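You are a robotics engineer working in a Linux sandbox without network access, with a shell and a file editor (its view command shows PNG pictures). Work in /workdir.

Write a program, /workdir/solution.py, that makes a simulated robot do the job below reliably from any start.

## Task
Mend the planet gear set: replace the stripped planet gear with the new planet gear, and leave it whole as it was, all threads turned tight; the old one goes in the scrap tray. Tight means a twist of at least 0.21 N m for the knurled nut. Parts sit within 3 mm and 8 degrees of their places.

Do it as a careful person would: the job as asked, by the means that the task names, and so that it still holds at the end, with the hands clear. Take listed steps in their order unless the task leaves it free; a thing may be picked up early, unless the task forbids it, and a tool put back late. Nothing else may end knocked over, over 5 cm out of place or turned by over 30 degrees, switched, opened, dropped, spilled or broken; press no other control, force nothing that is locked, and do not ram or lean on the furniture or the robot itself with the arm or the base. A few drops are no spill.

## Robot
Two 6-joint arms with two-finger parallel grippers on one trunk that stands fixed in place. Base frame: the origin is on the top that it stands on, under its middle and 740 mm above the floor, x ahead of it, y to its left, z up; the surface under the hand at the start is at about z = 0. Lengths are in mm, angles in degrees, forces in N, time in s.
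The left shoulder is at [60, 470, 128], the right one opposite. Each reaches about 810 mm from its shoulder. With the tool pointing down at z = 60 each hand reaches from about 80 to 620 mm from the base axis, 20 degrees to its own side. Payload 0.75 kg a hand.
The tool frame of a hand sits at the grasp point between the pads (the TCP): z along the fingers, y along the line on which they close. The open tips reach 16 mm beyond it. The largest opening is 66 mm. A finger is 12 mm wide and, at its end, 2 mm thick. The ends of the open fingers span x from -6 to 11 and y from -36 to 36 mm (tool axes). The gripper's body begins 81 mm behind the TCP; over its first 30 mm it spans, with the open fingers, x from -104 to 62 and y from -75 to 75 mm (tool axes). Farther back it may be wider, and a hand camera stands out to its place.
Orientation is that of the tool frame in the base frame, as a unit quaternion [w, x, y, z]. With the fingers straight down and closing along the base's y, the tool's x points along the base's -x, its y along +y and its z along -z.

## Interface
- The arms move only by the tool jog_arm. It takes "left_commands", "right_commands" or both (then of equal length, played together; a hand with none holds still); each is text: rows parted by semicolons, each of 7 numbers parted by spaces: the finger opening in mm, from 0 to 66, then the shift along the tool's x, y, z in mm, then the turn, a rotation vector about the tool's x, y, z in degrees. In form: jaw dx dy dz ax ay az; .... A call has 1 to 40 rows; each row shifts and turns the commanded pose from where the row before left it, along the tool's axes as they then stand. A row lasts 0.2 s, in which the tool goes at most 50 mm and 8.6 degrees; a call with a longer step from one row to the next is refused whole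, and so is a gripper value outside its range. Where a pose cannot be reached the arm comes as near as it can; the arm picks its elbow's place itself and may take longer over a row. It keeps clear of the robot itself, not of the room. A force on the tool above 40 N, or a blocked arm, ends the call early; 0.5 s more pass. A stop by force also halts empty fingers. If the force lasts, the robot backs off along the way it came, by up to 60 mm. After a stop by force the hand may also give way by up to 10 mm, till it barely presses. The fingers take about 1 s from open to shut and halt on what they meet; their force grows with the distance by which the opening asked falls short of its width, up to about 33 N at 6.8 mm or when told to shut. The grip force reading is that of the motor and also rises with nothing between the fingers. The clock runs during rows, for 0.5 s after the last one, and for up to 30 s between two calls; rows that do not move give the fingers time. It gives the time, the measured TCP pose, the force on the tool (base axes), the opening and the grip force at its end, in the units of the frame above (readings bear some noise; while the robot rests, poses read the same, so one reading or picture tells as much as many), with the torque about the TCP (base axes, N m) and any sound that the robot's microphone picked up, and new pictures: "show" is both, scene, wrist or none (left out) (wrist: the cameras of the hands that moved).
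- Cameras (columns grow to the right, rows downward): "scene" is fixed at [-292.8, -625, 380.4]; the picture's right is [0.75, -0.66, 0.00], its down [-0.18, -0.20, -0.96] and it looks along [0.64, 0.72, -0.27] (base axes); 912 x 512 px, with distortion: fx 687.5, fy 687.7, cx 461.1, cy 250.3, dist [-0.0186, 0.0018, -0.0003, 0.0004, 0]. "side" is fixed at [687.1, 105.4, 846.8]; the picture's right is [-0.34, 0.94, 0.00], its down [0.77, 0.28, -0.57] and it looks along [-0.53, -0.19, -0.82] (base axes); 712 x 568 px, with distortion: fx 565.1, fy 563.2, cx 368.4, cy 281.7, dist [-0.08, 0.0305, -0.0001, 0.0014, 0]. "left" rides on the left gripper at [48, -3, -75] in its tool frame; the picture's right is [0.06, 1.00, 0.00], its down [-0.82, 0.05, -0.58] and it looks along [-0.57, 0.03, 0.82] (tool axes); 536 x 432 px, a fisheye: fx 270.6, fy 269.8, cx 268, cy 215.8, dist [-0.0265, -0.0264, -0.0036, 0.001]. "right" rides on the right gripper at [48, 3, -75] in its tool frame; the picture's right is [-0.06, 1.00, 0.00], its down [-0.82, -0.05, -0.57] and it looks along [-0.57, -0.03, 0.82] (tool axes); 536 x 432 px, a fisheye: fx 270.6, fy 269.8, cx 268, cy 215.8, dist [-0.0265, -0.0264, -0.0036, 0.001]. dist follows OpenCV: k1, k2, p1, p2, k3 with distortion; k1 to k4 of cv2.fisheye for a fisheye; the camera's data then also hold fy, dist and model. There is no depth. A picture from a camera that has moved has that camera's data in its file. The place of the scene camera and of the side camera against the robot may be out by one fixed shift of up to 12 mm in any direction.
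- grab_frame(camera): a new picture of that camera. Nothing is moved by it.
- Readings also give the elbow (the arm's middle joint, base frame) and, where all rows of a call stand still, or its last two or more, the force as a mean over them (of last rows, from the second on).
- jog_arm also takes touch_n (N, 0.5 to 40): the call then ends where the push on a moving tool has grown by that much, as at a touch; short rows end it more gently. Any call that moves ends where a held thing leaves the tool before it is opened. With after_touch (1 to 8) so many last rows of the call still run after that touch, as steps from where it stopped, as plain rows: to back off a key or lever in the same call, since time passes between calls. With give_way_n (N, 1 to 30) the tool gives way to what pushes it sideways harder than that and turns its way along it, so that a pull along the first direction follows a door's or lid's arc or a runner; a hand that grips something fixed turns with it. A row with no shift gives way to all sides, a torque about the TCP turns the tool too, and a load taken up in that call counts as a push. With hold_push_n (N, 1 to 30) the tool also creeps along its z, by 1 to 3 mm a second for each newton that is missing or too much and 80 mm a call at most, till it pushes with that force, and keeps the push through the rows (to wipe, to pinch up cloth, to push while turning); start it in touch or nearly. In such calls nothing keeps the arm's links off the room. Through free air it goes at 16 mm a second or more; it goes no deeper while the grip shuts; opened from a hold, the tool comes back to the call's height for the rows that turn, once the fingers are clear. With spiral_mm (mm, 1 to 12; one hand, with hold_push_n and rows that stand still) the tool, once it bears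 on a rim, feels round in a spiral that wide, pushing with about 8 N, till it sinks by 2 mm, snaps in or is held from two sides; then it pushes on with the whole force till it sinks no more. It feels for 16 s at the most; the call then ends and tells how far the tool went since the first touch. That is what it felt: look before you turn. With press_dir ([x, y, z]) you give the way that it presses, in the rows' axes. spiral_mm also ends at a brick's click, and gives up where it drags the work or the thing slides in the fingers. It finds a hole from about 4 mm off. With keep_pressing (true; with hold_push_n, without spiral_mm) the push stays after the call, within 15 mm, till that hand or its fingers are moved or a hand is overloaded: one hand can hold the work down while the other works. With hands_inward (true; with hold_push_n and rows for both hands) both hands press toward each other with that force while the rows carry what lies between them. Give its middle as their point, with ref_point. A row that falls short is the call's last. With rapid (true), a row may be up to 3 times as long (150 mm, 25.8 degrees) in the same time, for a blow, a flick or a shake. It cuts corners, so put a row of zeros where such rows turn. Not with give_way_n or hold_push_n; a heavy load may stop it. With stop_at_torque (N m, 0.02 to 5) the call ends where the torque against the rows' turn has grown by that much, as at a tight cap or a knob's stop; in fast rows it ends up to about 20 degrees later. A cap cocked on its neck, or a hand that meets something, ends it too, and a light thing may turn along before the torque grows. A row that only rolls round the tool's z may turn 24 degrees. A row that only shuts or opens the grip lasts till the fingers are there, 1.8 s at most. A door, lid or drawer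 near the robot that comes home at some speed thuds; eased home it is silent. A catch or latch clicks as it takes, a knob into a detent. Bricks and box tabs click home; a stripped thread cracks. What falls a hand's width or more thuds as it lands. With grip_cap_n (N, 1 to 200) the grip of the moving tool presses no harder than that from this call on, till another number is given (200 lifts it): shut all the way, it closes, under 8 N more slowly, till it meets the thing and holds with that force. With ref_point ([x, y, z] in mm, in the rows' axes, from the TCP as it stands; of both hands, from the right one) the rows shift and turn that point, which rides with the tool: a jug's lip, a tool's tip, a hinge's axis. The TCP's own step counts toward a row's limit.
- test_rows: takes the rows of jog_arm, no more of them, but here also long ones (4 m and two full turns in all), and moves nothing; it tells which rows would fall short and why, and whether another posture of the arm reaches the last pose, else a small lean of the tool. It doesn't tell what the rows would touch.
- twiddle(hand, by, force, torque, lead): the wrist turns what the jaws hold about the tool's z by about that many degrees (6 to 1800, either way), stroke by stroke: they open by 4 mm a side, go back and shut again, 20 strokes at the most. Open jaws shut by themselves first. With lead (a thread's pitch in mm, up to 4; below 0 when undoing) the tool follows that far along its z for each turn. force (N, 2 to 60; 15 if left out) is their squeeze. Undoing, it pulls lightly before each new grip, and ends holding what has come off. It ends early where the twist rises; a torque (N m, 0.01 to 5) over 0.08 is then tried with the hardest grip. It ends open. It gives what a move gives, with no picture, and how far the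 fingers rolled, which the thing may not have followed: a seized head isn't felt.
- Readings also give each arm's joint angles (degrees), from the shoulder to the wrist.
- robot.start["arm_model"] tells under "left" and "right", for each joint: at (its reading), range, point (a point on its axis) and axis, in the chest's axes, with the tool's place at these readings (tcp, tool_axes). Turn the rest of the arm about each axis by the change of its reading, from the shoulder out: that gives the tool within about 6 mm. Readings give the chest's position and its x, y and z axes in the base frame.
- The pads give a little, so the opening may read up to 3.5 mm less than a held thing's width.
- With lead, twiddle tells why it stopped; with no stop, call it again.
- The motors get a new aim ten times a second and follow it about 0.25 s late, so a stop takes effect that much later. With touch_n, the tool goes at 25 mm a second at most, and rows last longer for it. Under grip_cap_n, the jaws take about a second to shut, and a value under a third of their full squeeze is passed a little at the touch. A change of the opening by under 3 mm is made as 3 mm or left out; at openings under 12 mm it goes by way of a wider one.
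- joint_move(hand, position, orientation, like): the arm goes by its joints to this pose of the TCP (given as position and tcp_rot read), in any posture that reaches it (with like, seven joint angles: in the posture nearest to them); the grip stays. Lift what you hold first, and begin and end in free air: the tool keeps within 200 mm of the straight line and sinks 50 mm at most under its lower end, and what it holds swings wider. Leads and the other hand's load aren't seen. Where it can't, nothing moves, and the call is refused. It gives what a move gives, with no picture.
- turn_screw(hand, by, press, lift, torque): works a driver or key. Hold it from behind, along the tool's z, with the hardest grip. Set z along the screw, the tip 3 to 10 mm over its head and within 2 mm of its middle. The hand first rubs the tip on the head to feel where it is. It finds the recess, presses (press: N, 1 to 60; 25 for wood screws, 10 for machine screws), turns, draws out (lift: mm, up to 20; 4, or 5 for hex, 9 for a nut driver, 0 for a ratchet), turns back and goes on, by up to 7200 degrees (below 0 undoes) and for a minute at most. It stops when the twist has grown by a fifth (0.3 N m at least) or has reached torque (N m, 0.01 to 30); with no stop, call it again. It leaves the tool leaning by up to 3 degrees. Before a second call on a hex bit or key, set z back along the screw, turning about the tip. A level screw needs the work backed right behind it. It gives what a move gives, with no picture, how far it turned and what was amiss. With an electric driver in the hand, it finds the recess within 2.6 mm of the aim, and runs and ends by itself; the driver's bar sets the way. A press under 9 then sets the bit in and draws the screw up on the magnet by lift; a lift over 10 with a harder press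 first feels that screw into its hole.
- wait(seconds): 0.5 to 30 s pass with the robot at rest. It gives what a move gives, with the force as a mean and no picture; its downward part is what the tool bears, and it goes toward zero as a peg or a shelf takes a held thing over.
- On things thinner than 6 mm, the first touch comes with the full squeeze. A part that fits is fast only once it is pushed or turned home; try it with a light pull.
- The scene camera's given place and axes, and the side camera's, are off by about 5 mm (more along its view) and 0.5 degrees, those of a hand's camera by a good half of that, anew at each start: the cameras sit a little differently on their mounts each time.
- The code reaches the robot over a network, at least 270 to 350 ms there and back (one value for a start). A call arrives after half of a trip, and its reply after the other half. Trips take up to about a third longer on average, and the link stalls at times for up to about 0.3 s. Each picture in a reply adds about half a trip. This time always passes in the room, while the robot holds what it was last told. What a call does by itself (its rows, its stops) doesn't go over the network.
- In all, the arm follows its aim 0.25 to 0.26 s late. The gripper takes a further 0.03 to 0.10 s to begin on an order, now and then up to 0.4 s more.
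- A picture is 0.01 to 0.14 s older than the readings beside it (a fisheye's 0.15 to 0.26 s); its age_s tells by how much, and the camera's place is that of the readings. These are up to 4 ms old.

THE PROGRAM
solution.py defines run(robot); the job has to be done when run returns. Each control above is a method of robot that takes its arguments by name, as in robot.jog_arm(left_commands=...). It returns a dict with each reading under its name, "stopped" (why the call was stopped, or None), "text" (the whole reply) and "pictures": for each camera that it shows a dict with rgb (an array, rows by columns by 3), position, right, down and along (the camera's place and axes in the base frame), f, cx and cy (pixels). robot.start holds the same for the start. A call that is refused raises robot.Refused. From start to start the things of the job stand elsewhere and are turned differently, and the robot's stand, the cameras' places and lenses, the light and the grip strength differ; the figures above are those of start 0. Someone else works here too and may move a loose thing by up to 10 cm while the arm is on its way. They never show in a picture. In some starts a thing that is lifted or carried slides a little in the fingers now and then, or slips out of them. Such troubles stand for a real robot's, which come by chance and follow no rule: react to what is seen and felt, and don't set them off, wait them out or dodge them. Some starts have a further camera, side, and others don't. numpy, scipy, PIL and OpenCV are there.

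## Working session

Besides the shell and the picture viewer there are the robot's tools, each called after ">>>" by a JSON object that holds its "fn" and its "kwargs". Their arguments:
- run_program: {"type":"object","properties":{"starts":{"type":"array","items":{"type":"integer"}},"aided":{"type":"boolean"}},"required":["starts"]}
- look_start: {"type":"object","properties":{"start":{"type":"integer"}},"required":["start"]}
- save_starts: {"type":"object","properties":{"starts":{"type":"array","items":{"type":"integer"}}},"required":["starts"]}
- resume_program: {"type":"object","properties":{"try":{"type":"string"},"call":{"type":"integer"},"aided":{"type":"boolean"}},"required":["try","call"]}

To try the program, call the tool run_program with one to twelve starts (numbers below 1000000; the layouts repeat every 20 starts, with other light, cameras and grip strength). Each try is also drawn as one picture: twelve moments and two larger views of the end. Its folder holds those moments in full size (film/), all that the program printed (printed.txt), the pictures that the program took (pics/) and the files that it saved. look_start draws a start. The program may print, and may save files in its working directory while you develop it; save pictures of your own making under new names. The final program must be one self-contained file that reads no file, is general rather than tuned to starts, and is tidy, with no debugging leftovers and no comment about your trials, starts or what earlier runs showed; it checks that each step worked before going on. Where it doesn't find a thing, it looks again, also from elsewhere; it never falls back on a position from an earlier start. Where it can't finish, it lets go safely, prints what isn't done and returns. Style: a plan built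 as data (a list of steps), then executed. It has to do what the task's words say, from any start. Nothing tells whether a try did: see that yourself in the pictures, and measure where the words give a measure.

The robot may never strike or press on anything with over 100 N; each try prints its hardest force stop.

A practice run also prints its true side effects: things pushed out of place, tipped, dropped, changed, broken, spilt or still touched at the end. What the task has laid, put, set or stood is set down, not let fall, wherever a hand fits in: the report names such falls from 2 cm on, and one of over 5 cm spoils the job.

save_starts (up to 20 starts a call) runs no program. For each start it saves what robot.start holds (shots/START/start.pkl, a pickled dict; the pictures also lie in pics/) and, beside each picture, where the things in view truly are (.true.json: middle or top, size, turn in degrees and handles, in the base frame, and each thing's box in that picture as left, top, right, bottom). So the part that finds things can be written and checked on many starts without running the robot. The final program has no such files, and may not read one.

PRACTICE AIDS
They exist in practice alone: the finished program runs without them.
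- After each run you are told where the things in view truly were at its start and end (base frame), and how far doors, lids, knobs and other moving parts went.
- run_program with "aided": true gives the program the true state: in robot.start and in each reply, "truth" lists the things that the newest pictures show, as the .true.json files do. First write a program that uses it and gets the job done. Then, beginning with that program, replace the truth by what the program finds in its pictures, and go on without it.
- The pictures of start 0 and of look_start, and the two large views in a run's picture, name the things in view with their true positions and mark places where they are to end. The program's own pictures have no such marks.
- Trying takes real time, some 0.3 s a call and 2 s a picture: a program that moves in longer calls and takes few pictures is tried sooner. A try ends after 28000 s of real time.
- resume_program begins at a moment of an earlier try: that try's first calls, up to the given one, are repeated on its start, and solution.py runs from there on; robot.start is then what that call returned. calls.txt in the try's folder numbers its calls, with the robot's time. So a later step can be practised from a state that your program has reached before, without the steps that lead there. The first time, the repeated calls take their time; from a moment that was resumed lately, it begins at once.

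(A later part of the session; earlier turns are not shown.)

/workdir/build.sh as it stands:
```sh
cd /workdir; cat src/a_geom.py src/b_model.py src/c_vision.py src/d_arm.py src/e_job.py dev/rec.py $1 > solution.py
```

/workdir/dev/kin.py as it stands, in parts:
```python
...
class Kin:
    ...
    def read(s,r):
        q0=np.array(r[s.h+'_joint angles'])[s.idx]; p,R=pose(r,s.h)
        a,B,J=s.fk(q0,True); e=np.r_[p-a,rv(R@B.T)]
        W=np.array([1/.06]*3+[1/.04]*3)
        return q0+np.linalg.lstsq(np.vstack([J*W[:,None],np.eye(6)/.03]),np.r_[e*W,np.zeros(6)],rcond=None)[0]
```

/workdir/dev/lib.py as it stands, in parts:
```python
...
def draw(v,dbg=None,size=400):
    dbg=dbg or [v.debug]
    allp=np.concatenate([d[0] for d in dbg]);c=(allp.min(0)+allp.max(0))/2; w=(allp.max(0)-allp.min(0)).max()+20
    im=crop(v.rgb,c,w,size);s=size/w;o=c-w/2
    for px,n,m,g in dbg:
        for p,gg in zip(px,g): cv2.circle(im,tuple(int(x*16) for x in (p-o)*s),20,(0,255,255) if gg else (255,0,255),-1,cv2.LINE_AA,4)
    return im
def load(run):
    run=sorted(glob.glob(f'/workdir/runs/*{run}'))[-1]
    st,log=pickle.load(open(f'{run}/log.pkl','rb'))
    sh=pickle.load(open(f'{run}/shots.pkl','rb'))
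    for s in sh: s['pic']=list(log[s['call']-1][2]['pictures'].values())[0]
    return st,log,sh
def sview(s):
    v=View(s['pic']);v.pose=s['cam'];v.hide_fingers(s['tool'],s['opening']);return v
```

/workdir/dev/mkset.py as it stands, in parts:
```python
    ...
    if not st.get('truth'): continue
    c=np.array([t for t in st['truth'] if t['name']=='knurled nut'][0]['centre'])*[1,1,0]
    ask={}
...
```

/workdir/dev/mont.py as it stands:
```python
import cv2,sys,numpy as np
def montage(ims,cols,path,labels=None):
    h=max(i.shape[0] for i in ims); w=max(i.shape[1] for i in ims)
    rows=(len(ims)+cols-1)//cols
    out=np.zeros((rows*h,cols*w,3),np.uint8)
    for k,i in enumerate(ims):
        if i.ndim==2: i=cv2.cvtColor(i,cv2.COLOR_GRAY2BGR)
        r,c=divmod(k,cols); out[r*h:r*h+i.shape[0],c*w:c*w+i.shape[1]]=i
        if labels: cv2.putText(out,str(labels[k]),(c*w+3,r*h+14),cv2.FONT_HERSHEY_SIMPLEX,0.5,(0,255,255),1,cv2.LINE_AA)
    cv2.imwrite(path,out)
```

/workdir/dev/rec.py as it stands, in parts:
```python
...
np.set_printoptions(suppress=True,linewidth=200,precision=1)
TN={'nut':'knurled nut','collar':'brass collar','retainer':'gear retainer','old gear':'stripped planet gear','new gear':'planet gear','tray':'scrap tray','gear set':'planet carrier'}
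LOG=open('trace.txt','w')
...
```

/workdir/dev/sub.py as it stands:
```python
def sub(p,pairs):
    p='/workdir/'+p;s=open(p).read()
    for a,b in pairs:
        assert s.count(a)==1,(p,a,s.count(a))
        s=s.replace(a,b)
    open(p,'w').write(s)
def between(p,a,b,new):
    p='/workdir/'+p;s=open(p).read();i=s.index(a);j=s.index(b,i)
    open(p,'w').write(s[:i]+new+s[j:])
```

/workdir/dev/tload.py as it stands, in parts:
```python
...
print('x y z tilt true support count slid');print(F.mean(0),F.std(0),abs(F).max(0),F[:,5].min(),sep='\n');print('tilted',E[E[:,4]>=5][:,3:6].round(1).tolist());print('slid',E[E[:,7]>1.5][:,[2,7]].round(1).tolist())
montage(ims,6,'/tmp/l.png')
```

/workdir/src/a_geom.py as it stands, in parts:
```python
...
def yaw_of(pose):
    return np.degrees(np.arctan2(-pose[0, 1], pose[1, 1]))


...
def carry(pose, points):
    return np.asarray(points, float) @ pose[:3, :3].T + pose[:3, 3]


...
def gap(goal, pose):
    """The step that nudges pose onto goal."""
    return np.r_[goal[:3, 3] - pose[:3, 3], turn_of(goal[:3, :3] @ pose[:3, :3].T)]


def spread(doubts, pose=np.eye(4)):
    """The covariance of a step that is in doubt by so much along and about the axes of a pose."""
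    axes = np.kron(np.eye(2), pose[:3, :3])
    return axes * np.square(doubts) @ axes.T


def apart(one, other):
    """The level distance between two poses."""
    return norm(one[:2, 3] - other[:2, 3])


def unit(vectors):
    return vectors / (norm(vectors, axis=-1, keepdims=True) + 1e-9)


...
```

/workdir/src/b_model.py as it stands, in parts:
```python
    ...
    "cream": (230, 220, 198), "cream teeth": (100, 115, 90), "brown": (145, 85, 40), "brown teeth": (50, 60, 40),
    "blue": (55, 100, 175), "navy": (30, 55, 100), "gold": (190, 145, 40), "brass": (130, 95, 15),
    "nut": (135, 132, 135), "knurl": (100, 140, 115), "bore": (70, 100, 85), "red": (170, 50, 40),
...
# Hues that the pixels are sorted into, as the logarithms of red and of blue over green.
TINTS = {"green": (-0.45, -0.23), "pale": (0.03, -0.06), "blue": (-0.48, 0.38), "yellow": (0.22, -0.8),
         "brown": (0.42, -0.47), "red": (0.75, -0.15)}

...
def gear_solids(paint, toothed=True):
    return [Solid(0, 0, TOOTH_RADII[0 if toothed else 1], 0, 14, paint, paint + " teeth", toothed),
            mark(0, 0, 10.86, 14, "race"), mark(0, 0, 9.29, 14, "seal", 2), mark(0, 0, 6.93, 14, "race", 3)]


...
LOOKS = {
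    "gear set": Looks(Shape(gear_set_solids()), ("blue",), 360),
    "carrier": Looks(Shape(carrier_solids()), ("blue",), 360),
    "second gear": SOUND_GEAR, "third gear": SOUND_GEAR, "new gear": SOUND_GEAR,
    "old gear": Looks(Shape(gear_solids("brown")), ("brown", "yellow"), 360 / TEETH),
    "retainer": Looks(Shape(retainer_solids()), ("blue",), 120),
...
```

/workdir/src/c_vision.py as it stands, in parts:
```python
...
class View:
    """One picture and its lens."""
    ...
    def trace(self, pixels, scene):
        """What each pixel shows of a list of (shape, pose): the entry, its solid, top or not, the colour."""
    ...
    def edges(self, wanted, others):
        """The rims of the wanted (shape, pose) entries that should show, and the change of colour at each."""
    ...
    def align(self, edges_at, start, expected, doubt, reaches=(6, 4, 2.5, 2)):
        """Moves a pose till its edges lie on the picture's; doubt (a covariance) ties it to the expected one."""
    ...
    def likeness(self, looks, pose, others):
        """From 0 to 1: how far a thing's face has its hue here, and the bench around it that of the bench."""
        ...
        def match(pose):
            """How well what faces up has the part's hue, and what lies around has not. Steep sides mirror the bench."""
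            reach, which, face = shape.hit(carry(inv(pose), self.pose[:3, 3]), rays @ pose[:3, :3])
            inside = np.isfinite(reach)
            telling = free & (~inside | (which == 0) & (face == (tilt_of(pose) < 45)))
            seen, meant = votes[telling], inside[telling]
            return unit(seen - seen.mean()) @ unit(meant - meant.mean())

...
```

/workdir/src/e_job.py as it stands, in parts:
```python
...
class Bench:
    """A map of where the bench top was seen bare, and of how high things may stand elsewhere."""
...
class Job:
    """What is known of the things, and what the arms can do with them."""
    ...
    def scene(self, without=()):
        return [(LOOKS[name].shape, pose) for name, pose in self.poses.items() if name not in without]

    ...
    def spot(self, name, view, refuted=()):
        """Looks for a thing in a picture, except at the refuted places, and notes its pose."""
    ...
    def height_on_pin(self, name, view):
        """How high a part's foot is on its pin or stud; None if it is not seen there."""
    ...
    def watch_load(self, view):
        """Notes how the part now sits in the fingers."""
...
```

```bash
cd /workdir && cat > /tmp/t.py <<'EOF'
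exec(open('/workdir/dev/lib.py').read())
R=pickle.load(open('/tmp/tints.pkl','rb'))
col={'bench':(0,160,0),'carrier':(120,40,0),'second gear':(200,200,0),'third gear':(200,200,0),'new gear':(200,200,0),'old gear':(0,70,140),'retainer':(255,80,80),'collar':(0,210,255),'nut':(0,0,0),'tray':(0,0,255)}
ims=[]
for w in (1,0):
    im=np.full((900,800,3),255,np.uint8)
    P=lambda t:(int(320+t[0]*330),int(260-t[1]*380))
    for g in np.arange(-1.6,1.6,.2): cv2.line(im,P((g,-2)),P((g,2)),(225,)*3,1+(abs(g)<.01));cv2.line(im,P((-2,g)),P((2,g)),(225,)*3,1+(abs(g)<.01))
    for run,call,n,px,cast in R:
        t=np.median(np.log(px[:,::2]/px[:,1:2]),0)+w*(np.array(TINTS['green'])-cast)
        cv2.circle(im,P(t),1,col[n],-1)
    for k,t in TINTS.items(): cv2.drawMarker(im,P(t),(255,0,255),0,14,2)
    ims.append(im)
cv2.imwrite('/tmp/a.png',np.hstack(ims))
EOF
python /tmp/t.py
```

```text
(no output)
```

View /tmp/a.png

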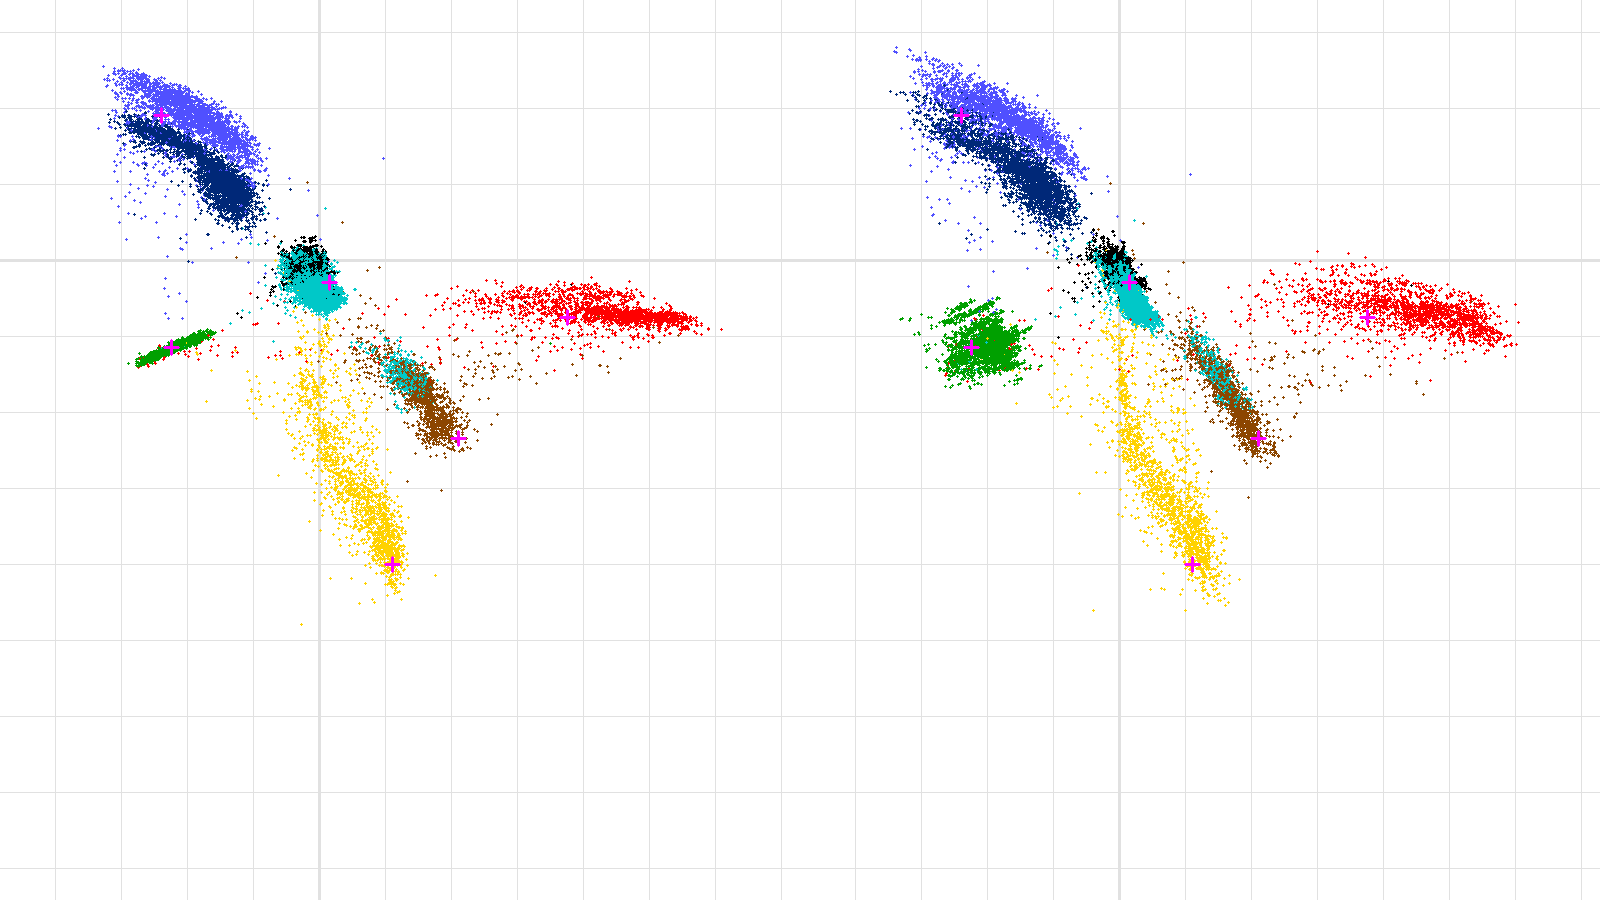

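```bash
cd /workdir && cat > /tmp/t.py <<'EOF'
exec(open('/workdir/dev/lib.py').read())
R=pickle.load(open('/tmp/tints.pkl','rb'))
want={'bench':('green',),**{n:LOOKS[n].tints for n in LOOKS}}
def ev(T,mode):
    K=list(T);C=np.array(list(T.values()));g=unit(C[0]);out={}
    for run,call,n,px,cast in R:
        if call<20 and 'gear' in n: continue
        t=np.log(px[:,::2]/px[:,1:2])-(cast-C[0] if mode==0 else cast-g*(cast@g) if mode==1 else 0)
        h=norm(t[:,None]-C,axis=2).argmin(1);h=np.where(px.max(1)<np.where(h<2,68,36),-1,h)
        out.setdefault(n,[]).append(np.isin(h,[K.index(k) for k in want[n]]).mean())
    print(mode,T)
    print('  '.join(f"{n} {np.mean(np.array(v)<.45)*100:.1f}/{np.mean(v):.2f}" for n,v in out.items()))
ev(TINTS,0)
N={"green": (-0.45, -0.23), "pale": (0.01, -0.05), "blue": (-0.27, 0.23), "yellow": (0.04, -0.44),"brown": (0.29, -0.33), "red": (0.6, -0.13)}
for m in (0,1,2): ev(N,m)
EOF
python /tmp/t.py
```

```text
0 {'green': (-0.45, -0.23), 'pale': (0.03, -0.06), 'blue': (-0.48, 0.38), 'yellow': (0.22, -0.8), 'brown': (0.42, -0.47), 'red': (0.75, -0.15)}
carrier 5.0/0.74  retainer 1.8/0.89  nut 0.1/0.98  bench 0.0/0.98  second gear 0.0/0.98  third gear 0.5/0.98  old gear 11.2/0.75  new gear 0.6/0.98  collar 19.3/0.70  tray 5.5/0.86
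0 {'green': (-0.45, -0.23), 'pale': (0.01, -0.05), 'blue': (-0.27, 0.23), 'yellow': (0.04, -0.44), 'brown': (0.29, -0.33), 'red': (0.6, -0.13)}
carrier 0.0/0.88  retainer 0.9/0.96  nut 0.1/0.98  bench 0.0/0.98  second gear 0.0/0.98  third gear 1.2/0.97  old gear 5.5/0.83  new gear 0.6/0.98  collar 4.6/0.89  tray 4.9/0.87
1 {'green': (-0.45, -0.23), 'pale': (0.01, -0.05), 'blue': (-0.27, 0.23), 'yellow': (0.04, -0.44), 'brown': (0.29, -0.33), 'red': (0.6, -0.13)}
carrier 0.1/0.88  retainer 0.9/0.95  nut 0.1/0.98  bench 0.0/0.98  second gear 0.0/0.98  third gear 1.3/0.97  old gear 5.5/0.82  new gear 0.5/0.98  collar 4.9/0.89  tray 4.7/0.87
2 {'green': (-0.45, -0.23), 'pale': (0.01, -0.05), 'blue': (-0.27, 0.23), 'yellow': (0.04, -0.44), 'brown': (0.29, -0.33), 'red': (0.6, -0.13)}
carrier 0.2/0.87  retainer 0.8/0.95  nut 0.2/0.98  bench 0.0/0.98  second gear 0.0/0.98  third gear 1.2/0.97  old gear 5.2/0.82  new gear 0.5/0.98  collar 5.6/0.89  tray 4.8/0.87
```

```bash
cd /workdir && cat > dev/mkask.py <<'EOF'
import pickle,glob
S=[]
for f in sorted(glob.glob('/workdir/dev/set/*.pkl')):
    for s in pickle.load(open(f,'rb')):
        for kind,name,ok in s['ask']:
            name=name or s['load']
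            if name in s['poses'] and name!='tray' and 'first' in s: S.append((kind,name,ok,s))
for name in {x[1] for x in S}: pickle.dump([x for x in S if x[1]==name],open(f'/workdir/dev/ask_{name}.pkl','wb'))
EOF
python dev/mkask.py; ls -la dev/ask_*; cat > dev/task.py <<'EOF'
# replay of spot / height_on_pin / watch_load for one part: name [python run first]
exec(open('/workdir/dev/lib.py').read())
name=sys.argv[1].replace('_',' ');TN={'nut':'knurled nut','collar':'brass collar','retainer':'gear retainer','new gear':'planet gear','old gear':'stripped planet gear'}
if len(sys.argv)>2: exec(sys.argv[2])
S=pickle.load(open(f'/workdir/dev/ask_{name}.pkl','rb'))
j=Job.__new__(Job);j.bench=Bench();E={};ims=[]
_al=View.align
def al(v,*a,**k):
    f=_al(v,*a,**k);v.fits.append((f,v.debug if f.count else None));return f
View.align=al
class A: jaw=0
for kind,_,ok,s in S:
    v=sview(s);v.fits=[];j.poses=dict(s['poses']);j.seats=s['seats'];j.mounted=set(s['mounted']);j.missed={};j.load=s['load'];j.hold=s['hold'];j.first_hold=s['first']
    j.arm=A;A.pose=s['tool'];A.opening=s['opening']
    mid=lambda:carry(j.poses[name],(0,0,LOOKS[name].shape.height/2))-s['poses']['carrier'][:3,3]
    T=[t for t in s['truth'] if t['name']==TN[name]]
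    if not T: continue
    T=min(T,key=lambda t:norm(t['centre']-s['c']-mid()))
    if norm(T['centre']-s['c']-mid())>14 or min(T['tilt'],180-T['tilt'])>6: continue
    try: r=j.spot(name,v) if kind=='spot' else j.height_on_pin(name,v) if kind=='onpin' else j.watch_load(v) or 1
    except Trouble: r=0
    f,dbg=max(v.fits,key=lambda f:f[0].support*f[0].count/(f[0].count+10))
    lk=v.likeness(LOOKS[name],f.pose,j.scene([name]))
    E.setdefault(kind,[]).append([bool(r),*(mid()-(T['centre']-s['c']))@s['tool'][:3,:3],f.support,lk])
    if not r and dbg and len(ims)<18:
        im=draw(v,[dbg],250);cv2.putText(im,f"{s['run']} {s['call']} {kind} {f.support:.2f} {lk:.2f}",(2,14),0,.4,(255,255,255));ims.append(im)
for k,e in E.items():
    e=np.array(e);g=e[e[:,0]>0][:,1:4]
    print(k,len(e),'fail',int((e[:,0]==0).sum()),'mean',g.mean(0),'sd',g.std(0),'max',abs(g).max(0),'sup',np.percentile(e[:,4],[0,2,10,50]),'like',np.percentile(e[:,5],[0,2,10,50]))
if ims: montage(ims,6,'/tmp/l.png')
EOF
N='TINTS.update({"pale": (0.01, -0.05), "blue": (-0.27, 0.23), "yellow": (0.04, -0.44),"brown": (0.29, -0.33), "red": (0.6, -0.13)})'
python dev/task.py collar; python dev/task.py collar "$N"; for p in "(160,125,40)" "(175,140,50)" "(190,160,65)"; do echo $p; python dev/task.py collar "$N;PAINT['brass']=$p;LOOKS['collar']=LOOKS['collar']._replace(shape=Shape(collar_solids()))"; done
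```

```text
-rw-r--r-- 1 agent agent  365730620 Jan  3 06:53 dev/ask_collar.pkl
-rw-r--r-- 1 agent agent  290383361 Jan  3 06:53 dev/ask_new gear.pkl
-rw-r--r-- 1 agent agent 1138721463 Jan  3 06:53 dev/ask_nut.pkl
-rw-r--r-- 1 agent agent  148046320 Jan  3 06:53 dev/ask_old gear.pkl
-rw-r--r-- 1 agent agent  348987038 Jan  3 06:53 dev/ask_retainer.pkl
onpin 147 fail 0 mean [-0.29  0.08 -0.12] sd [0.56 0.31 1.01] max [1.36 1.02 5.71] sup [0.57 0.61 0.66 0.85] like [0.53 0.59 0.65 0.69]
spot 221 fail 6 mean [ 0.75  0.22 -2.08] sd [0.83 0.87 0.81] max [3.92 2.83 3.93] sup [0.41 0.53 0.85 0.95] like [0.49 0.57 0.82 0.86]
load 146 fail 0 mean [-0.19  0.25 -0.13] sd [0.56 0.44 0.67] max [1.9  1.1  2.03] sup [0.82 0.87 0.89 1.  ] like [0.81 0.82 0.84 0.88]
onpin 147 fail 0 mean [-0.29  0.08 -0.12] sd [0.56 0.31 1.01] max [1.36 1.02 5.71] sup [0.57 0.61 0.66 0.85] like [0.62 0.71 0.74 0.78]
spot 221 fail 7 mean [ 0.74  0.22 -2.07] sd [0.83 0.87 0.81] max [3.92 2.83 3.93] sup [0.38 0.51 0.85 0.95] like [0.64 0.71 0.89 0.92]
load 146 fail 0 mean [-0.19  0.25 -0.13] sd [0.56 0.44 0.67] max [1.9  1.1  2.03] sup [0.82 0.87 0.89 1.  ] like [0.92 0.92 0.93 0.95]
(160,125,40)
onpin 147 fail 0 mean [-0.29  0.08  0.32] sd [0.56 0.31 0.63] max [1.37 1.01 1.74] sup [0.68 0.76 0.83 0.94] like [0.73 0.73 0.75 0.79]
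spot 221 fail 0 mean [ 0.37  0.2  -0.84] sd [0.82 0.86 0.67] max [3.47 2.84 2.64] sup [0.8  0.83 0.88 0.95] like [0.82 0.87 0.9  0.93]
load 146 fail 0 mean [-0.13  0.24 -0.14] sd [0.53 0.44 0.5 ] max [1.51 1.11 1.54] sup [0.81 0.88 0.89 1.  ] like [0.91 0.92 0.93 0.95]
(175,140,50)
onpin 147 fail 0 mean [-0.29  0.08  0.42] sd [0.56 0.31 0.69] max [1.37 1.   2.09] sup [0.61 0.67 0.78 0.94] like [0.72 0.74 0.75 0.79]
spot 221 fail 0 mean [0.08 0.18 0.36] sd [0.84 0.86 0.67] max [3.42 2.8  2.63] sup [0.6  0.63 0.68 0.8 ] like [0.82 0.87 0.9  0.93]
load 146 fail 0 mean [-0.12  0.23 -0.1 ] sd [0.52 0.43 0.49] max [1.4  1.14 2.02] sup [0.71 0.81 0.88 0.94] like [0.91 0.91 0.93 0.95]
(190,160,65)
onpin 147 fail 0 mean [-0.29  0.08  0.34] sd [0.56 0.31 0.93] max [1.37 1.   6.1 ] sup [0.59 0.62 0.7  0.86] like [0.62 0.73 0.75 0.79]
spot 221 fail 45 mean [-0.22  0.18  1.09] sd [0.95 0.86 0.87] max [3.91 2.82 3.45] sup [0.38 0.44 0.5  0.61] like [0.   0.83 0.9  0.92]
load 146 fail 0 mean [-0.08  0.22 -0.14] sd [0.54 0.43 0.83] max [1.34 1.18 2.29] sup [0.59 0.62 0.7  0.88] like [0.9  0.91 0.92 0.94]
```

```bash
cd /workdir && cat > /tmp/e.py <<'EOF'
exec(open('dev/sub.py').read())
sub('src/b_model.py',[('"brass": (130, 95, 15)','"brass": (160, 125, 40)'),
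('''TINTS = {"green": (-0.45, -0.23), "pale": (0.03, -0.06), "blue": (-0.48, 0.38), "yellow": (0.22, -0.8),
         "brown": (0.42, -0.47), "red": (0.75, -0.15)}''','''TINTS = {"green": (-0.45, -0.23), "pale": (0.01, -0.05), "blue": (-0.27, 0.23), "yellow": (0.04, -0.44),
         "brown": (0.29, -0.33), "red": (0.6, -0.13)}''')])
EOF
python /tmp/e.py; (for n in old_gear new_gear retainer; do echo $n; python dev/task.py $n; done > /tmp/o1 &  python dev/task.py nut > /tmp/o2; wait); cat /tmp/o1 /tmp/o2
```

```text
old_gear
onpin 72 fail 0 mean [-0.24  0.13 -0.32] sd [0.39 0.25 0.2 ] max [0.49 0.57 0.73] sup [0.8  0.82 0.85 0.88] like [0.91 0.91 0.93 0.94]
spot 138 fail 0 mean [ 0.66  0.2  -1.21] sd [1.4  1.21 1.16] max [4.69 4.02 4.24] sup [0.63 0.66 0.73 0.84] like [0.85 0.85 0.88 0.92]
new_gear
spot 245 fail 0 mean [ 0.58 -0.01 -1.38] sd [1.11 1.22 1.31] max [6.75 4.17 9.77] sup [0.55 0.58 0.63 0.82] like [0.93 0.95 0.96 0.98]
load 136 fail 0 mean [-0.08  0.01 -0.91] sd [0.38 0.45 0.4 ] max [1.12 1.15 2.06] sup [0.66 0.68 0.7  0.77] like [0.98 0.98 0.99 0.99]
onpin 66 fail 0 mean [ 0.04 -0.05 -0.57] sd [0.42 0.29 0.33] max [0.49 0.95 1.55] sup [0.8  0.81 0.82 0.89] like [0.97 0.98 0.98 0.99]
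retainer
onpin 153 fail 0 mean [ 3.33  4.28 -0.4 ] sd [3.27 5.65 0.31] max [9.   8.32 1.28] sup [0.72 0.75 0.79 0.84] like [0.92 0.94 0.95 0.96]
spot 212 fail 0 mean [ 4.55  4.08 -0.85] sd [2.72 6.46 0.82] max [ 9.21 12.15  3.64] sup [0.75 0.78 0.81 0.88] like [0.96 0.97 0.97 0.98]
load 132 fail 0 mean [ 3.41  4.15 -0.13] sd [2.82 5.84 0.4 ] max [9.49 8.43 1.15] sup [0.7  0.72 0.76 0.83] like [0.92 0.94 0.95 0.96]
onpin 1244 fail 0 mean [-0.   -0.   -0.54] sd [0.01 0.   0.38] max [0.03 0.02 1.84] sup [0.61 0.68 0.74 0.83] like [0.95 0.98 0.98 0.99]
spot 245 fail 0 mean [ 0.25  0.   -0.14] sd [0.68 0.7  0.43] max [2.07 2.01 1.39] sup [0.86 0.89 0.94 0.99] like [0.98 0.98 0.99 0.99]
load 129 fail 0 mean [ 0.05 -0.34 -0.52] sd [0.51 0.38 0.45] max [1.39 1.11 1.54] sup [0.44 0.59 0.69 0.82] like [0.86 0.97 0.98 0.99]
```

```bash
cd /workdir && sed -i 's/if not r and dbg and len(ims)<18/if (not r or f.support<LOW) and dbg and len(ims)<18/; s/^if len(sys.argv)>2: exec/LOW=0\nif len(sys.argv)>2: exec/' dev/task.py && python dev/task.py new_gear "LOW=.615" && cp /tmp/l.png /tmp/a.png
```

```text
spot 245 fail 0 mean [ 0.58 -0.01 -1.38] sd [1.11 1.22 1.31] max [6.75 4.17 9.77] sup [0.55 0.58 0.63 0.82] like [0.93 0.95 0.96 0.98]
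load 136 fail 0 mean [-0.08  0.01 -0.91] sd [0.38 0.45 0.4 ] max [1.12 1.15 2.06] sup [0.66 0.68 0.7  0.77] like [0.98 0.98 0.99 0.99]
onpin 66 fail 0 mean [ 0.04 -0.05 -0.57] sd [0.42 0.29 0.33] max [0.49 0.95 1.55] sup [0.8  0.81 0.82 0.89] like [0.97 0.98 0.98 0.99]
```

View /tmp/a.png

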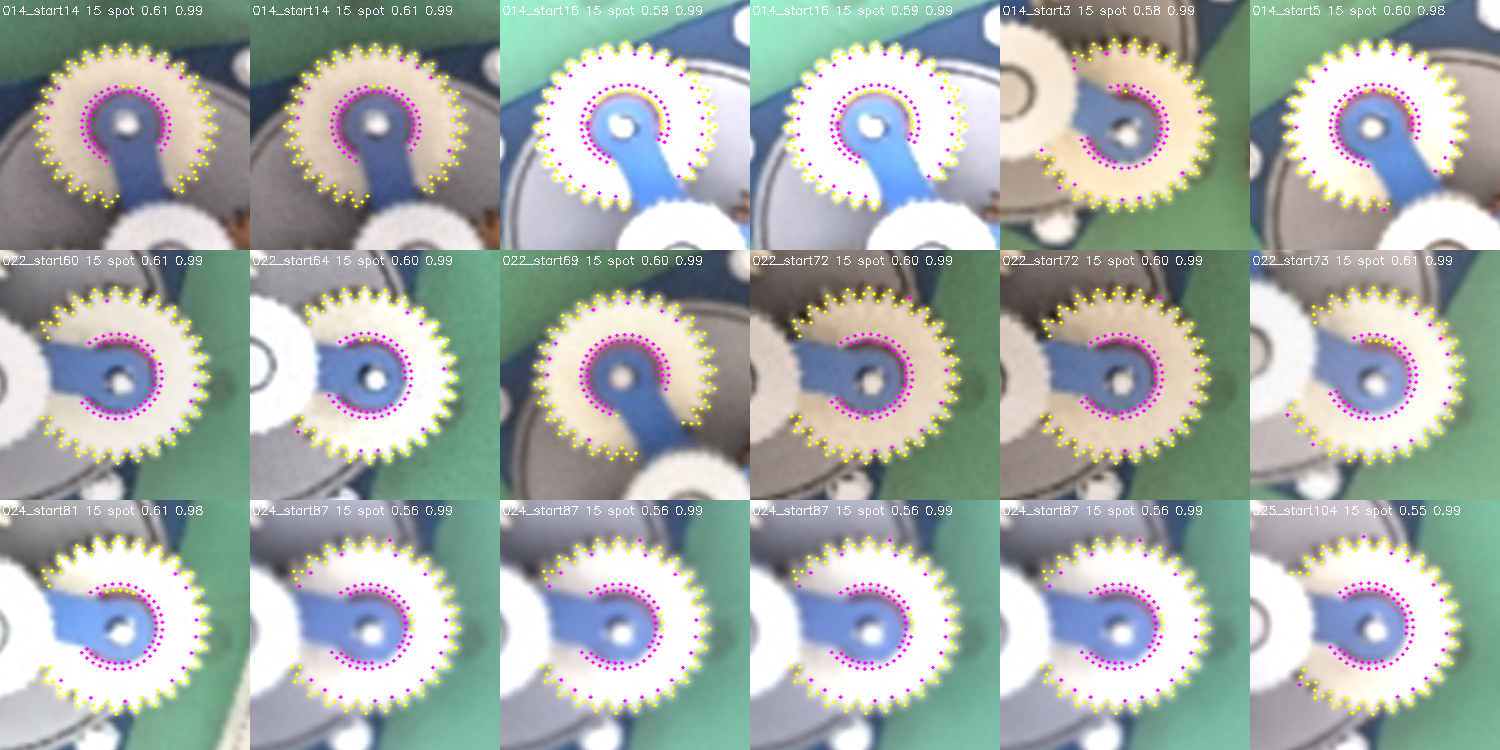

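```bash
cd /workdir && cat > /tmp/t.py <<'EOF'
import glob,re,numpy as np
A=[]
for f in sorted(glob.glob('runs/02[2456]*/trace.txt')+glob.glob('runs/01[34]*/trace.txt')):
    for l in open(f):
        m=re.match(r'(\d+) +look \[(.*)\] ([\d.]+) (\d+)',l)
        if m and int(m[4])>100: A.append((float(m[3]),int(m[4]),f.split('/')[1],int(m[1]),m[2]))
s=np.array([a[0] for a in A]);print(len(s),np.percentile(s,[0,.1,1,5,25,50]))
for a in sorted(A)[:30]: print(a)
EOF
python /tmp/t.py
```

```text
4302 [0.49 0.61 0.65 0.69 0.78 0.83]
(0.49, 236, '022_start78', 186, '0. 0. 0. 0. 0. 0.')
(0.56, 195, '024_start87', 213, '0. 0. 0. 0. 0. 0.')
(0.59, 235, '024_start87', 208, '0. 0. 0. 0. 0. 0.')
(0.6, 537, '013_start49', 202, '0. 0. 0. 0. 0. 0.')
(0.61, 401, '013_start49', 554, '0. 0. 0. 0. 0. 0.')
(0.61, 450, '013_start49', 632, '0. 0. 0. 0. 0. 0.')
(0.61, 540, '013_start49', 371, '0. 0. 0. 0. 0. 0.')
(0.62, 219, '026_start125', 150, '-0.8 0.6 0.8 -0.4 -0.1 0.5')
(0.62, 404, '013_start49', 272, '0. 0. 0. 0. 0. 0.')
(0.62, 405, '013_start49', 611, '0. 0. 0. 0. 0. 0.')
(0.62, 407, '013_start49', 429, '0. 0. 0. 0. 0. 0.')
(0.62, 481, '013_start49', 165, ' 0.7 0.3 -0.2 -0. 0.3 -0.1')
(0.62, 546, '013_start49', 488, '0. 0. 0. 0. 0. 0.')
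(0.62, 550, '013_start49', 231, ' 1.1 -0.4 0.2 0. -0.3 -0. ')
(0.62, 550, '013_start49', 260, '0. 0. 0. 0. 0. 0.')
(0.62, 553, '013_start49', 542, ' 0.4 0.3 0.2 -0. 0.1 0. ')
(0.63, 138, '013_start41', 124, '0. 0. 0. 0. 0. 0.')
(0.63, 184, '014_start19', 140, ' 0.1 0. -0.2 -0. -0.1 0.1')
(0.63, 201, '025_start104', 218, '-0.9 -0.7 0.1 -0.2 -0.3 -0.2')
(0.63, 230, '024_start91', 238, '-0.3 -0.3 -0.4 -0.1 -0.3 -0.4')
(0.63, 280, '026_start125', 155, ' 0.3 -0.9 0.3 -0.1 -0. 0.2')
(0.63, 417, '013_start49', 500, ' 0.7 -0.2 0.6 -0.1 -0.1 -0.1')
(0.63, 486, '013_start49', 397, ' 0.1 0.4 0.1 -0.1 0.1 0.1')
(0.63, 488, '013_start49', 380, ' 0.4 0.5 -0.4 -0. 0.3 -0. ')
(0.63, 489, '013_start49', 468, ' 0.1 0.1 -0.1 -0.2 0.2 0.1')
(0.63, 496, '013_start49', 240, ' 0.4 -0.2 -0.7 0.1 0.1 -0.1')
(0.63, 555, '013_start49', 314, ' 0.9 0.2 0.1 0.1 -0. -0. ')
(0.63, 562, '013_start49', 417, '0.4 0.2 0.4 0. 0.1 0. ')
(0.64, 138, '025_start100', 181, '0. 0. 0. 0. 0. 0.')
(0.64, 218, '025_start104', 94, ' 0.2 0.3 -0.1 0.1 -0.1 -0. ')
```

```bash
cd /workdir && cat > dev/tland.py <<'EOF'
exec(open('/workdir/dev/lib.py').read())
ims=[]
for run,call in [('022_start78',186),('024_start87',213),('024_start87',208),('013_start49',202),('013_start49',165),('026_start125',150),('025_start104',218),('024_start91',238),('025_start104',94),('026_start139',7),('026_start139',11),('014_start19',140)]:
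    s=[s for s in pickle.load(open(f'/workdir/dev/set/{run}.pkl','rb')) if s['call']==call][0]
    v=sview(s);tool=s['tool'];L=sorted(s['mounted']-{'nut','collar',s['load']});others=[(LOOKS[n].shape,p) for n,p in s['poses'].items() if n not in L]
    f=v.align(lambda p:v.edges([(LOOKS[n].shape,p@inv(tool)@s['poses'][n]) for n in L],others),tool,tool,spread([25]*3+[6]*3))
    im=draw(v,size=400);cv2.putText(im,f"{run} {call} {f.support:.2f}",(2,14),0,.5,(255,255,255));ims.append(im)
montage(ims,4,'/tmp/a.png')
EOF
python dev/tland.py
```

```text
(no output)
```

View /tmp/a.png

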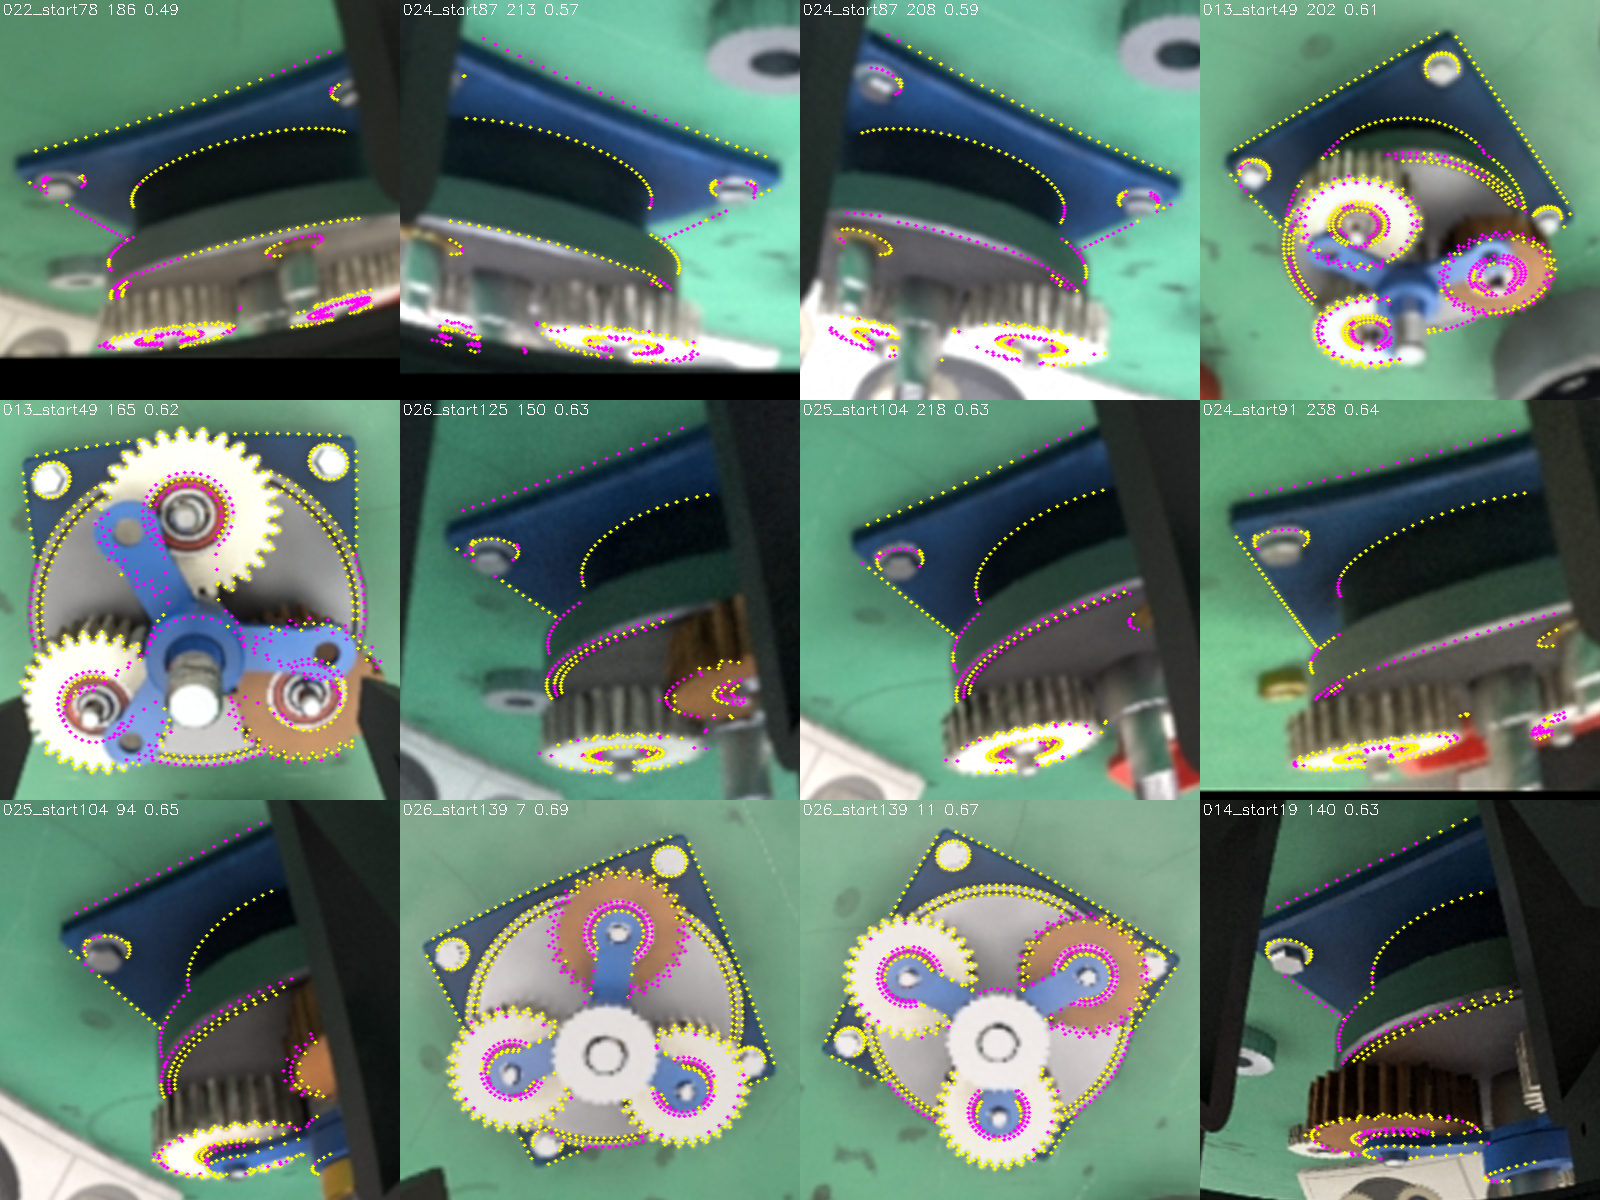

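```bash
cd /workdir && cat > dev/tland2.py <<'EOF'
exec(open('/workdir/dev/lib.py').read())
import os
if not os.path.exists('/workdir/dev/landset.pkl'):
    S=[]
    for f in sorted(glob.glob('/workdir/dev/set/02*.pkl')+glob.glob('/workdir/dev/set/014*.pkl')):
        sh=pickle.load(open(f,'rb'));S+=[sh[0],sh[2]]+sh[5::9][:7]
    pickle.dump(S,open('/workdir/dev/landset.pkl','wb'))
S=pickle.load(open('/workdir/dev/landset.pkl','rb'))
src=open('/workdir/src/b_model.py').read()
for a in sys.argv[1:]:
    t=src
    for x,y in eval(a): assert x in t;t=t.replace(x,y)
    exec(t);E={}
    for s in S:
        v=sview(s);tool=s['tool'];L=sorted(s['mounted']-{'nut','collar',s['load']});others=[(LOOKS[n].shape,p) for n,p in s['poses'].items() if n not in L]
        f=v.align(lambda p:v.edges([(LOOKS[n].shape,p@inv(tool)@s['poses'][n]) for n in L],others),tool,tool,spread([25]*3+[6]*3))
        if f.count>100: E.setdefault('survey' if s['call']<16 else 'close' if apart(tool,s['poses']['carrier'])<45 else 'side',[]).append([f.support,*gap(f.pose,tool)])
    print(a)
    for k,e in E.items(): e=np.array(e);print('  ',k,len(e),np.percentile(e[:,0],[0,3,15,50]),e[:,1:].mean(0),e[:,1:].std(0))
EOF
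python dev/tland2.py '[]' '[("\"race\": (87, 87, 87)","\"race\": (212, 208, 200)")]' '[("10.86, 14, \"race\"","10.86, 14, None")]' '[("10.86, 14, \"race\"","10.86, 14, \"cream\"")]'
```

```text
Traceback (most recent call last):
  File "/workdir/dev/tland2.py", line 6, in <module>
    sh=pickle.load(open(f,'rb'));S+=[sh[0],sh[2]]+sh[5::9][:7]
                                     ~~^^^
IndexError: list index out of range
```

```bash
cd /workdir && sed -i 's/S+=\[sh\[0\],sh\[2\]\]/S+=sh[0:3:2]/' dev/tland2.py && python dev/tland2.py '[]' '[("\"race\": (87, 87, 87)","\"race\": (212, 208, 200)")]' '[("10.86, 14, \"race\"","10.86, 14, None")]' '[("10.86, 14, \"race\"","10.86, 14, \"cream\"")]'
```

```text
[]
   survey 118 [0.64 0.68 0.69 0.73] [ 0.01  0.05 -0.01 -0.02 -0.    0.  ] [0.15 0.32 0.09 0.1  0.05 0.03]
   close 223 [0.69 0.74 0.79 0.84] [-0.03  0.02 -0.03 -0.   -0.02  0.  ] [0.13 0.16 0.08 0.1  0.1  0.07]
   side 67 [0.63 0.67 0.72 0.79] [-0.   -0.03 -0.48  0.25  0.11  0.11] [1.04 0.88 1.11 0.75 0.45 0.45]
[("\"race\": (87, 87, 87)","\"race\": (212, 208, 200)")]
   survey 118 [0.81 0.83 0.85 0.88] [-0.03  0.06  0.31 -0.02 -0.02 -0.01] [0.15 0.3  0.12 0.1  0.05 0.03]
   close 223 [0.74 0.81 0.87 0.9 ] [-0.04 -0.01  0.08  0.01 -0.02 -0.01] [0.15 0.15 0.14 0.1  0.1  0.08]
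   side 67 [0.6  0.66 0.7  0.82] [-0.12 -0.06 -0.5   0.27  0.08  0.08] [0.8  0.96 1.14 0.75 0.48 0.45]
[("10.86, 14, \"race\"","10.86, 14, None")]
   survey 118 [0.8  0.82 0.85 0.87] [ 0.02  0.07  0.15 -0.03 -0.   -0.  ] [0.17 0.35 0.1  0.11 0.06 0.03]
   close 223 [0.81 0.85 0.88 0.91] [-0.01  0.03  0.02 -0.   -0.01 -0.  ] [0.16 0.17 0.1  0.11 0.1  0.07]
   side 67 [0.59 0.65 0.71 0.81] [-0.04 -0.03 -0.55  0.26  0.1   0.09] [0.93 0.93 1.16 0.75 0.47 0.45]
[("10.86, 14, \"race\"","10.86, 14, \"cream\"")]
   survey 118 [0.81 0.83 0.85 0.88] [-0.03  0.06  0.31 -0.02 -0.02 -0.01] [0.15 0.3  0.12 0.1  0.05 0.03]
   close 223 [0.74 0.81 0.87 0.9 ] [-0.05 -0.01  0.06  0.01 -0.03 -0.01] [0.15 0.15 0.14 0.1  0.09 0.08]
   side 67 [0.59 0.65 0.72 0.82] [-0.09 -0.04 -0.48  0.26  0.08  0.08] [0.82 0.95 1.13 0.75 0.48 0.47]
```

```bash
cd /workdir && sed -i 's/mark(0, 0, 10.86, 14, "race")/mark(0, 0, 10.86, 14, None)/' src/b_model.py && ls dev shots | tr '\n' ' ' && cat > dev/tset.py <<'EOF'
# gear set from the fixed cameras, over all recorded starts
exec(open('/workdir/dev/lib.py').read())
import os
if not os.path.exists('/workdir/dev/fixset.pkl'):
    S={}
    for d in sorted(glob.glob('/workdir/runs/0[12]*/log.pkl')):
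        st,log=pickle.load(open(d,'rb'))
        c=[t for t in st.get('truth',[]) if t['name']=='knurled nut']
        P=[l[2]['pictures'] for l in log[:7] if l[0]=='grab_frame' and l[1]['camera'] in('side','scene')]
        if c and P: S[d.split('/')[-2].split('_')[1]]=(c[0]['centre'],P[0])
    pickle.dump(S,open('/workdir/dev/fixset.pkl','wb'))
S=pickle.load(open('/workdir/dev/fixset.pkl','rb'))
if len(sys.argv)>1: exec(open(sys.argv[1]).read())
j=Job.__new__(Job);j.bench=Bench();E={}
_al=View.align
def al(v,*a,**k):
    f=_al(v,*a,**k);v.fits.append(f);return f
View.align=al
for n,(c,P) in S.items():
    (cam,p),=P.items();v=View(p);v.fits=[];j.poses={};j.missed={}
    r=j.spot('gear set',v)
    if not r: print(n,cam,'not found');continue
    q=j.poses['gear set'];F=sorted(v.fits[-12:],key=lambda f:-f.support*f.count/(f.count+10))
    wrong=max([f.support for f in F if abs(yaw_of(f.pose))>8]+[0])
    E.setdefault(cam,[]).append([*(q[:2,3]-c[:2]),yaw_of(q),F[0].support,F[0].support-wrong,v.likeness(LOOKS['gear set'],q,[])])
    if norm(q[:2,3]-c[:2])>45 or abs(yaw_of(q))>6: print(n,cam,np.array(E[cam][-1]))
for k,e in E.items(): e=np.array(e);print(k,len(e),e.min(0),e.mean(0),e.max(0))
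EOF
(python dev/tset.py; python dev/tset.py bak/src_025/b_model.py) > /tmp/o1 & for n in old_gear new_gear; do echo $n; python dev/task.py $n; done; wait; cat /tmp/o1
```

```text
dev: ask_collar.pkl ask_new gear.pkl ask_nut.pkl ask_old gear.pkl ask_retainer.pkl b_model_D.py c_vision_old.py cam.py dropset.pkl evalpaint.py exp1.py exp2.py exp3.py fing.py kin.py lagdata.py landset.pkl lib.py loadset.pkl m.py mkask.py mkresume.py mkset.py mont.py moved.py rec.py set sub.py t1.py task.py tfalseup.py tlag.py tland.py tland2.py tload.py tlost.py tr.py tslide.py tspot.py ttint.py ttray.py tup.py vdrop.py x_drop.py x_probe.py x_resume.py x_tray.py  shots: 0 1 10 11 12 13 14 15 16 17 18 19 2 3 4 5 6 7 8 9 old_gear
onpin 72 fail 0 mean [-0.24  0.13 -0.26] sd [0.39 0.25 0.19] max [0.49 0.57 0.64] sup [0.73 0.75 0.78 0.81] like [0.92 0.92 0.93 0.95]
spot 138 fail 0 mean [ 0.62  0.2  -1.18] sd [1.41 1.21 1.16] max [4.74 4.02 4.18] sup [0.6  0.65 0.68 0.78] like [0.84 0.85 0.88 0.92]
new_gear
spot 245 fail 0 mean [ 0.58 -0.01 -1.46] sd [1.12 1.22 1.29] max [6.81 4.17 9.83] sup [0.77 0.82 0.91 0.97] like [0.93 0.95 0.96 0.98]
load 136 fail 1 mean [-0.06  0.02 -0.93] sd [0.4  0.45 0.4 ] max [1.11 1.15 1.96] sup [0.25 0.63 0.67 0.75] like [0.98 0.98 0.99 0.99]
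onpin 66 fail 0 mean [ 0.04 -0.05 -0.71] sd [0.42 0.29 0.35] max [0.49 0.95 1.84] sup [0.92 0.93 0.94 0.98] like [0.97 0.98 0.98 0.99]
start40 side not found
side 77 [-15.18 -13.09  -0.7    0.6    0.06   0.69] [ 0.01 -0.76  0.    0.83  0.27  0.83] [12.88 11.65  0.75  0.88  0.88  0.91]
start40 side not found
side 77 [-15.07 -13.06  -0.6    0.59   0.05   0.63] [ 0.09 -0.79 -0.    0.81  0.22  0.79] [12.98 11.9   0.62  0.87  0.87  0.89]
```

```bash
cd /workdir && python dev/task.py new_gear "LOW=.66" && cp /tmp/l.png /tmp/a.png; for d in runs/0[12]*/; do ls $d/pics/000_side.png >/dev/null 2>&1 || echo no side $d; done
```

```text
spot 245 fail 0 mean [ 0.58 -0.01 -1.46] sd [1.12 1.22 1.29] max [6.81 4.17 9.83] sup [0.77 0.82 0.91 0.97] like [0.93 0.95 0.96 0.98]
load 136 fail 1 mean [-0.06  0.02 -0.93] sd [0.4  0.45 0.4 ] max [1.11 1.15 1.96] sup [0.25 0.63 0.67 0.75] like [0.98 0.98 0.99 0.99]
onpin 66 fail 0 mean [ 0.04 -0.05 -0.71] sd [0.42 0.29 0.35] max [0.49 0.95 1.84] sup [0.92 0.93 0.94 0.98] like [0.97 0.98 0.98 0.99]
no side runs/016_start7/
no side runs/017_start7/
no side runs/018_start3/
no side runs/019_start7/
no side runs/020_start5/
no side runs/021_start49/
```

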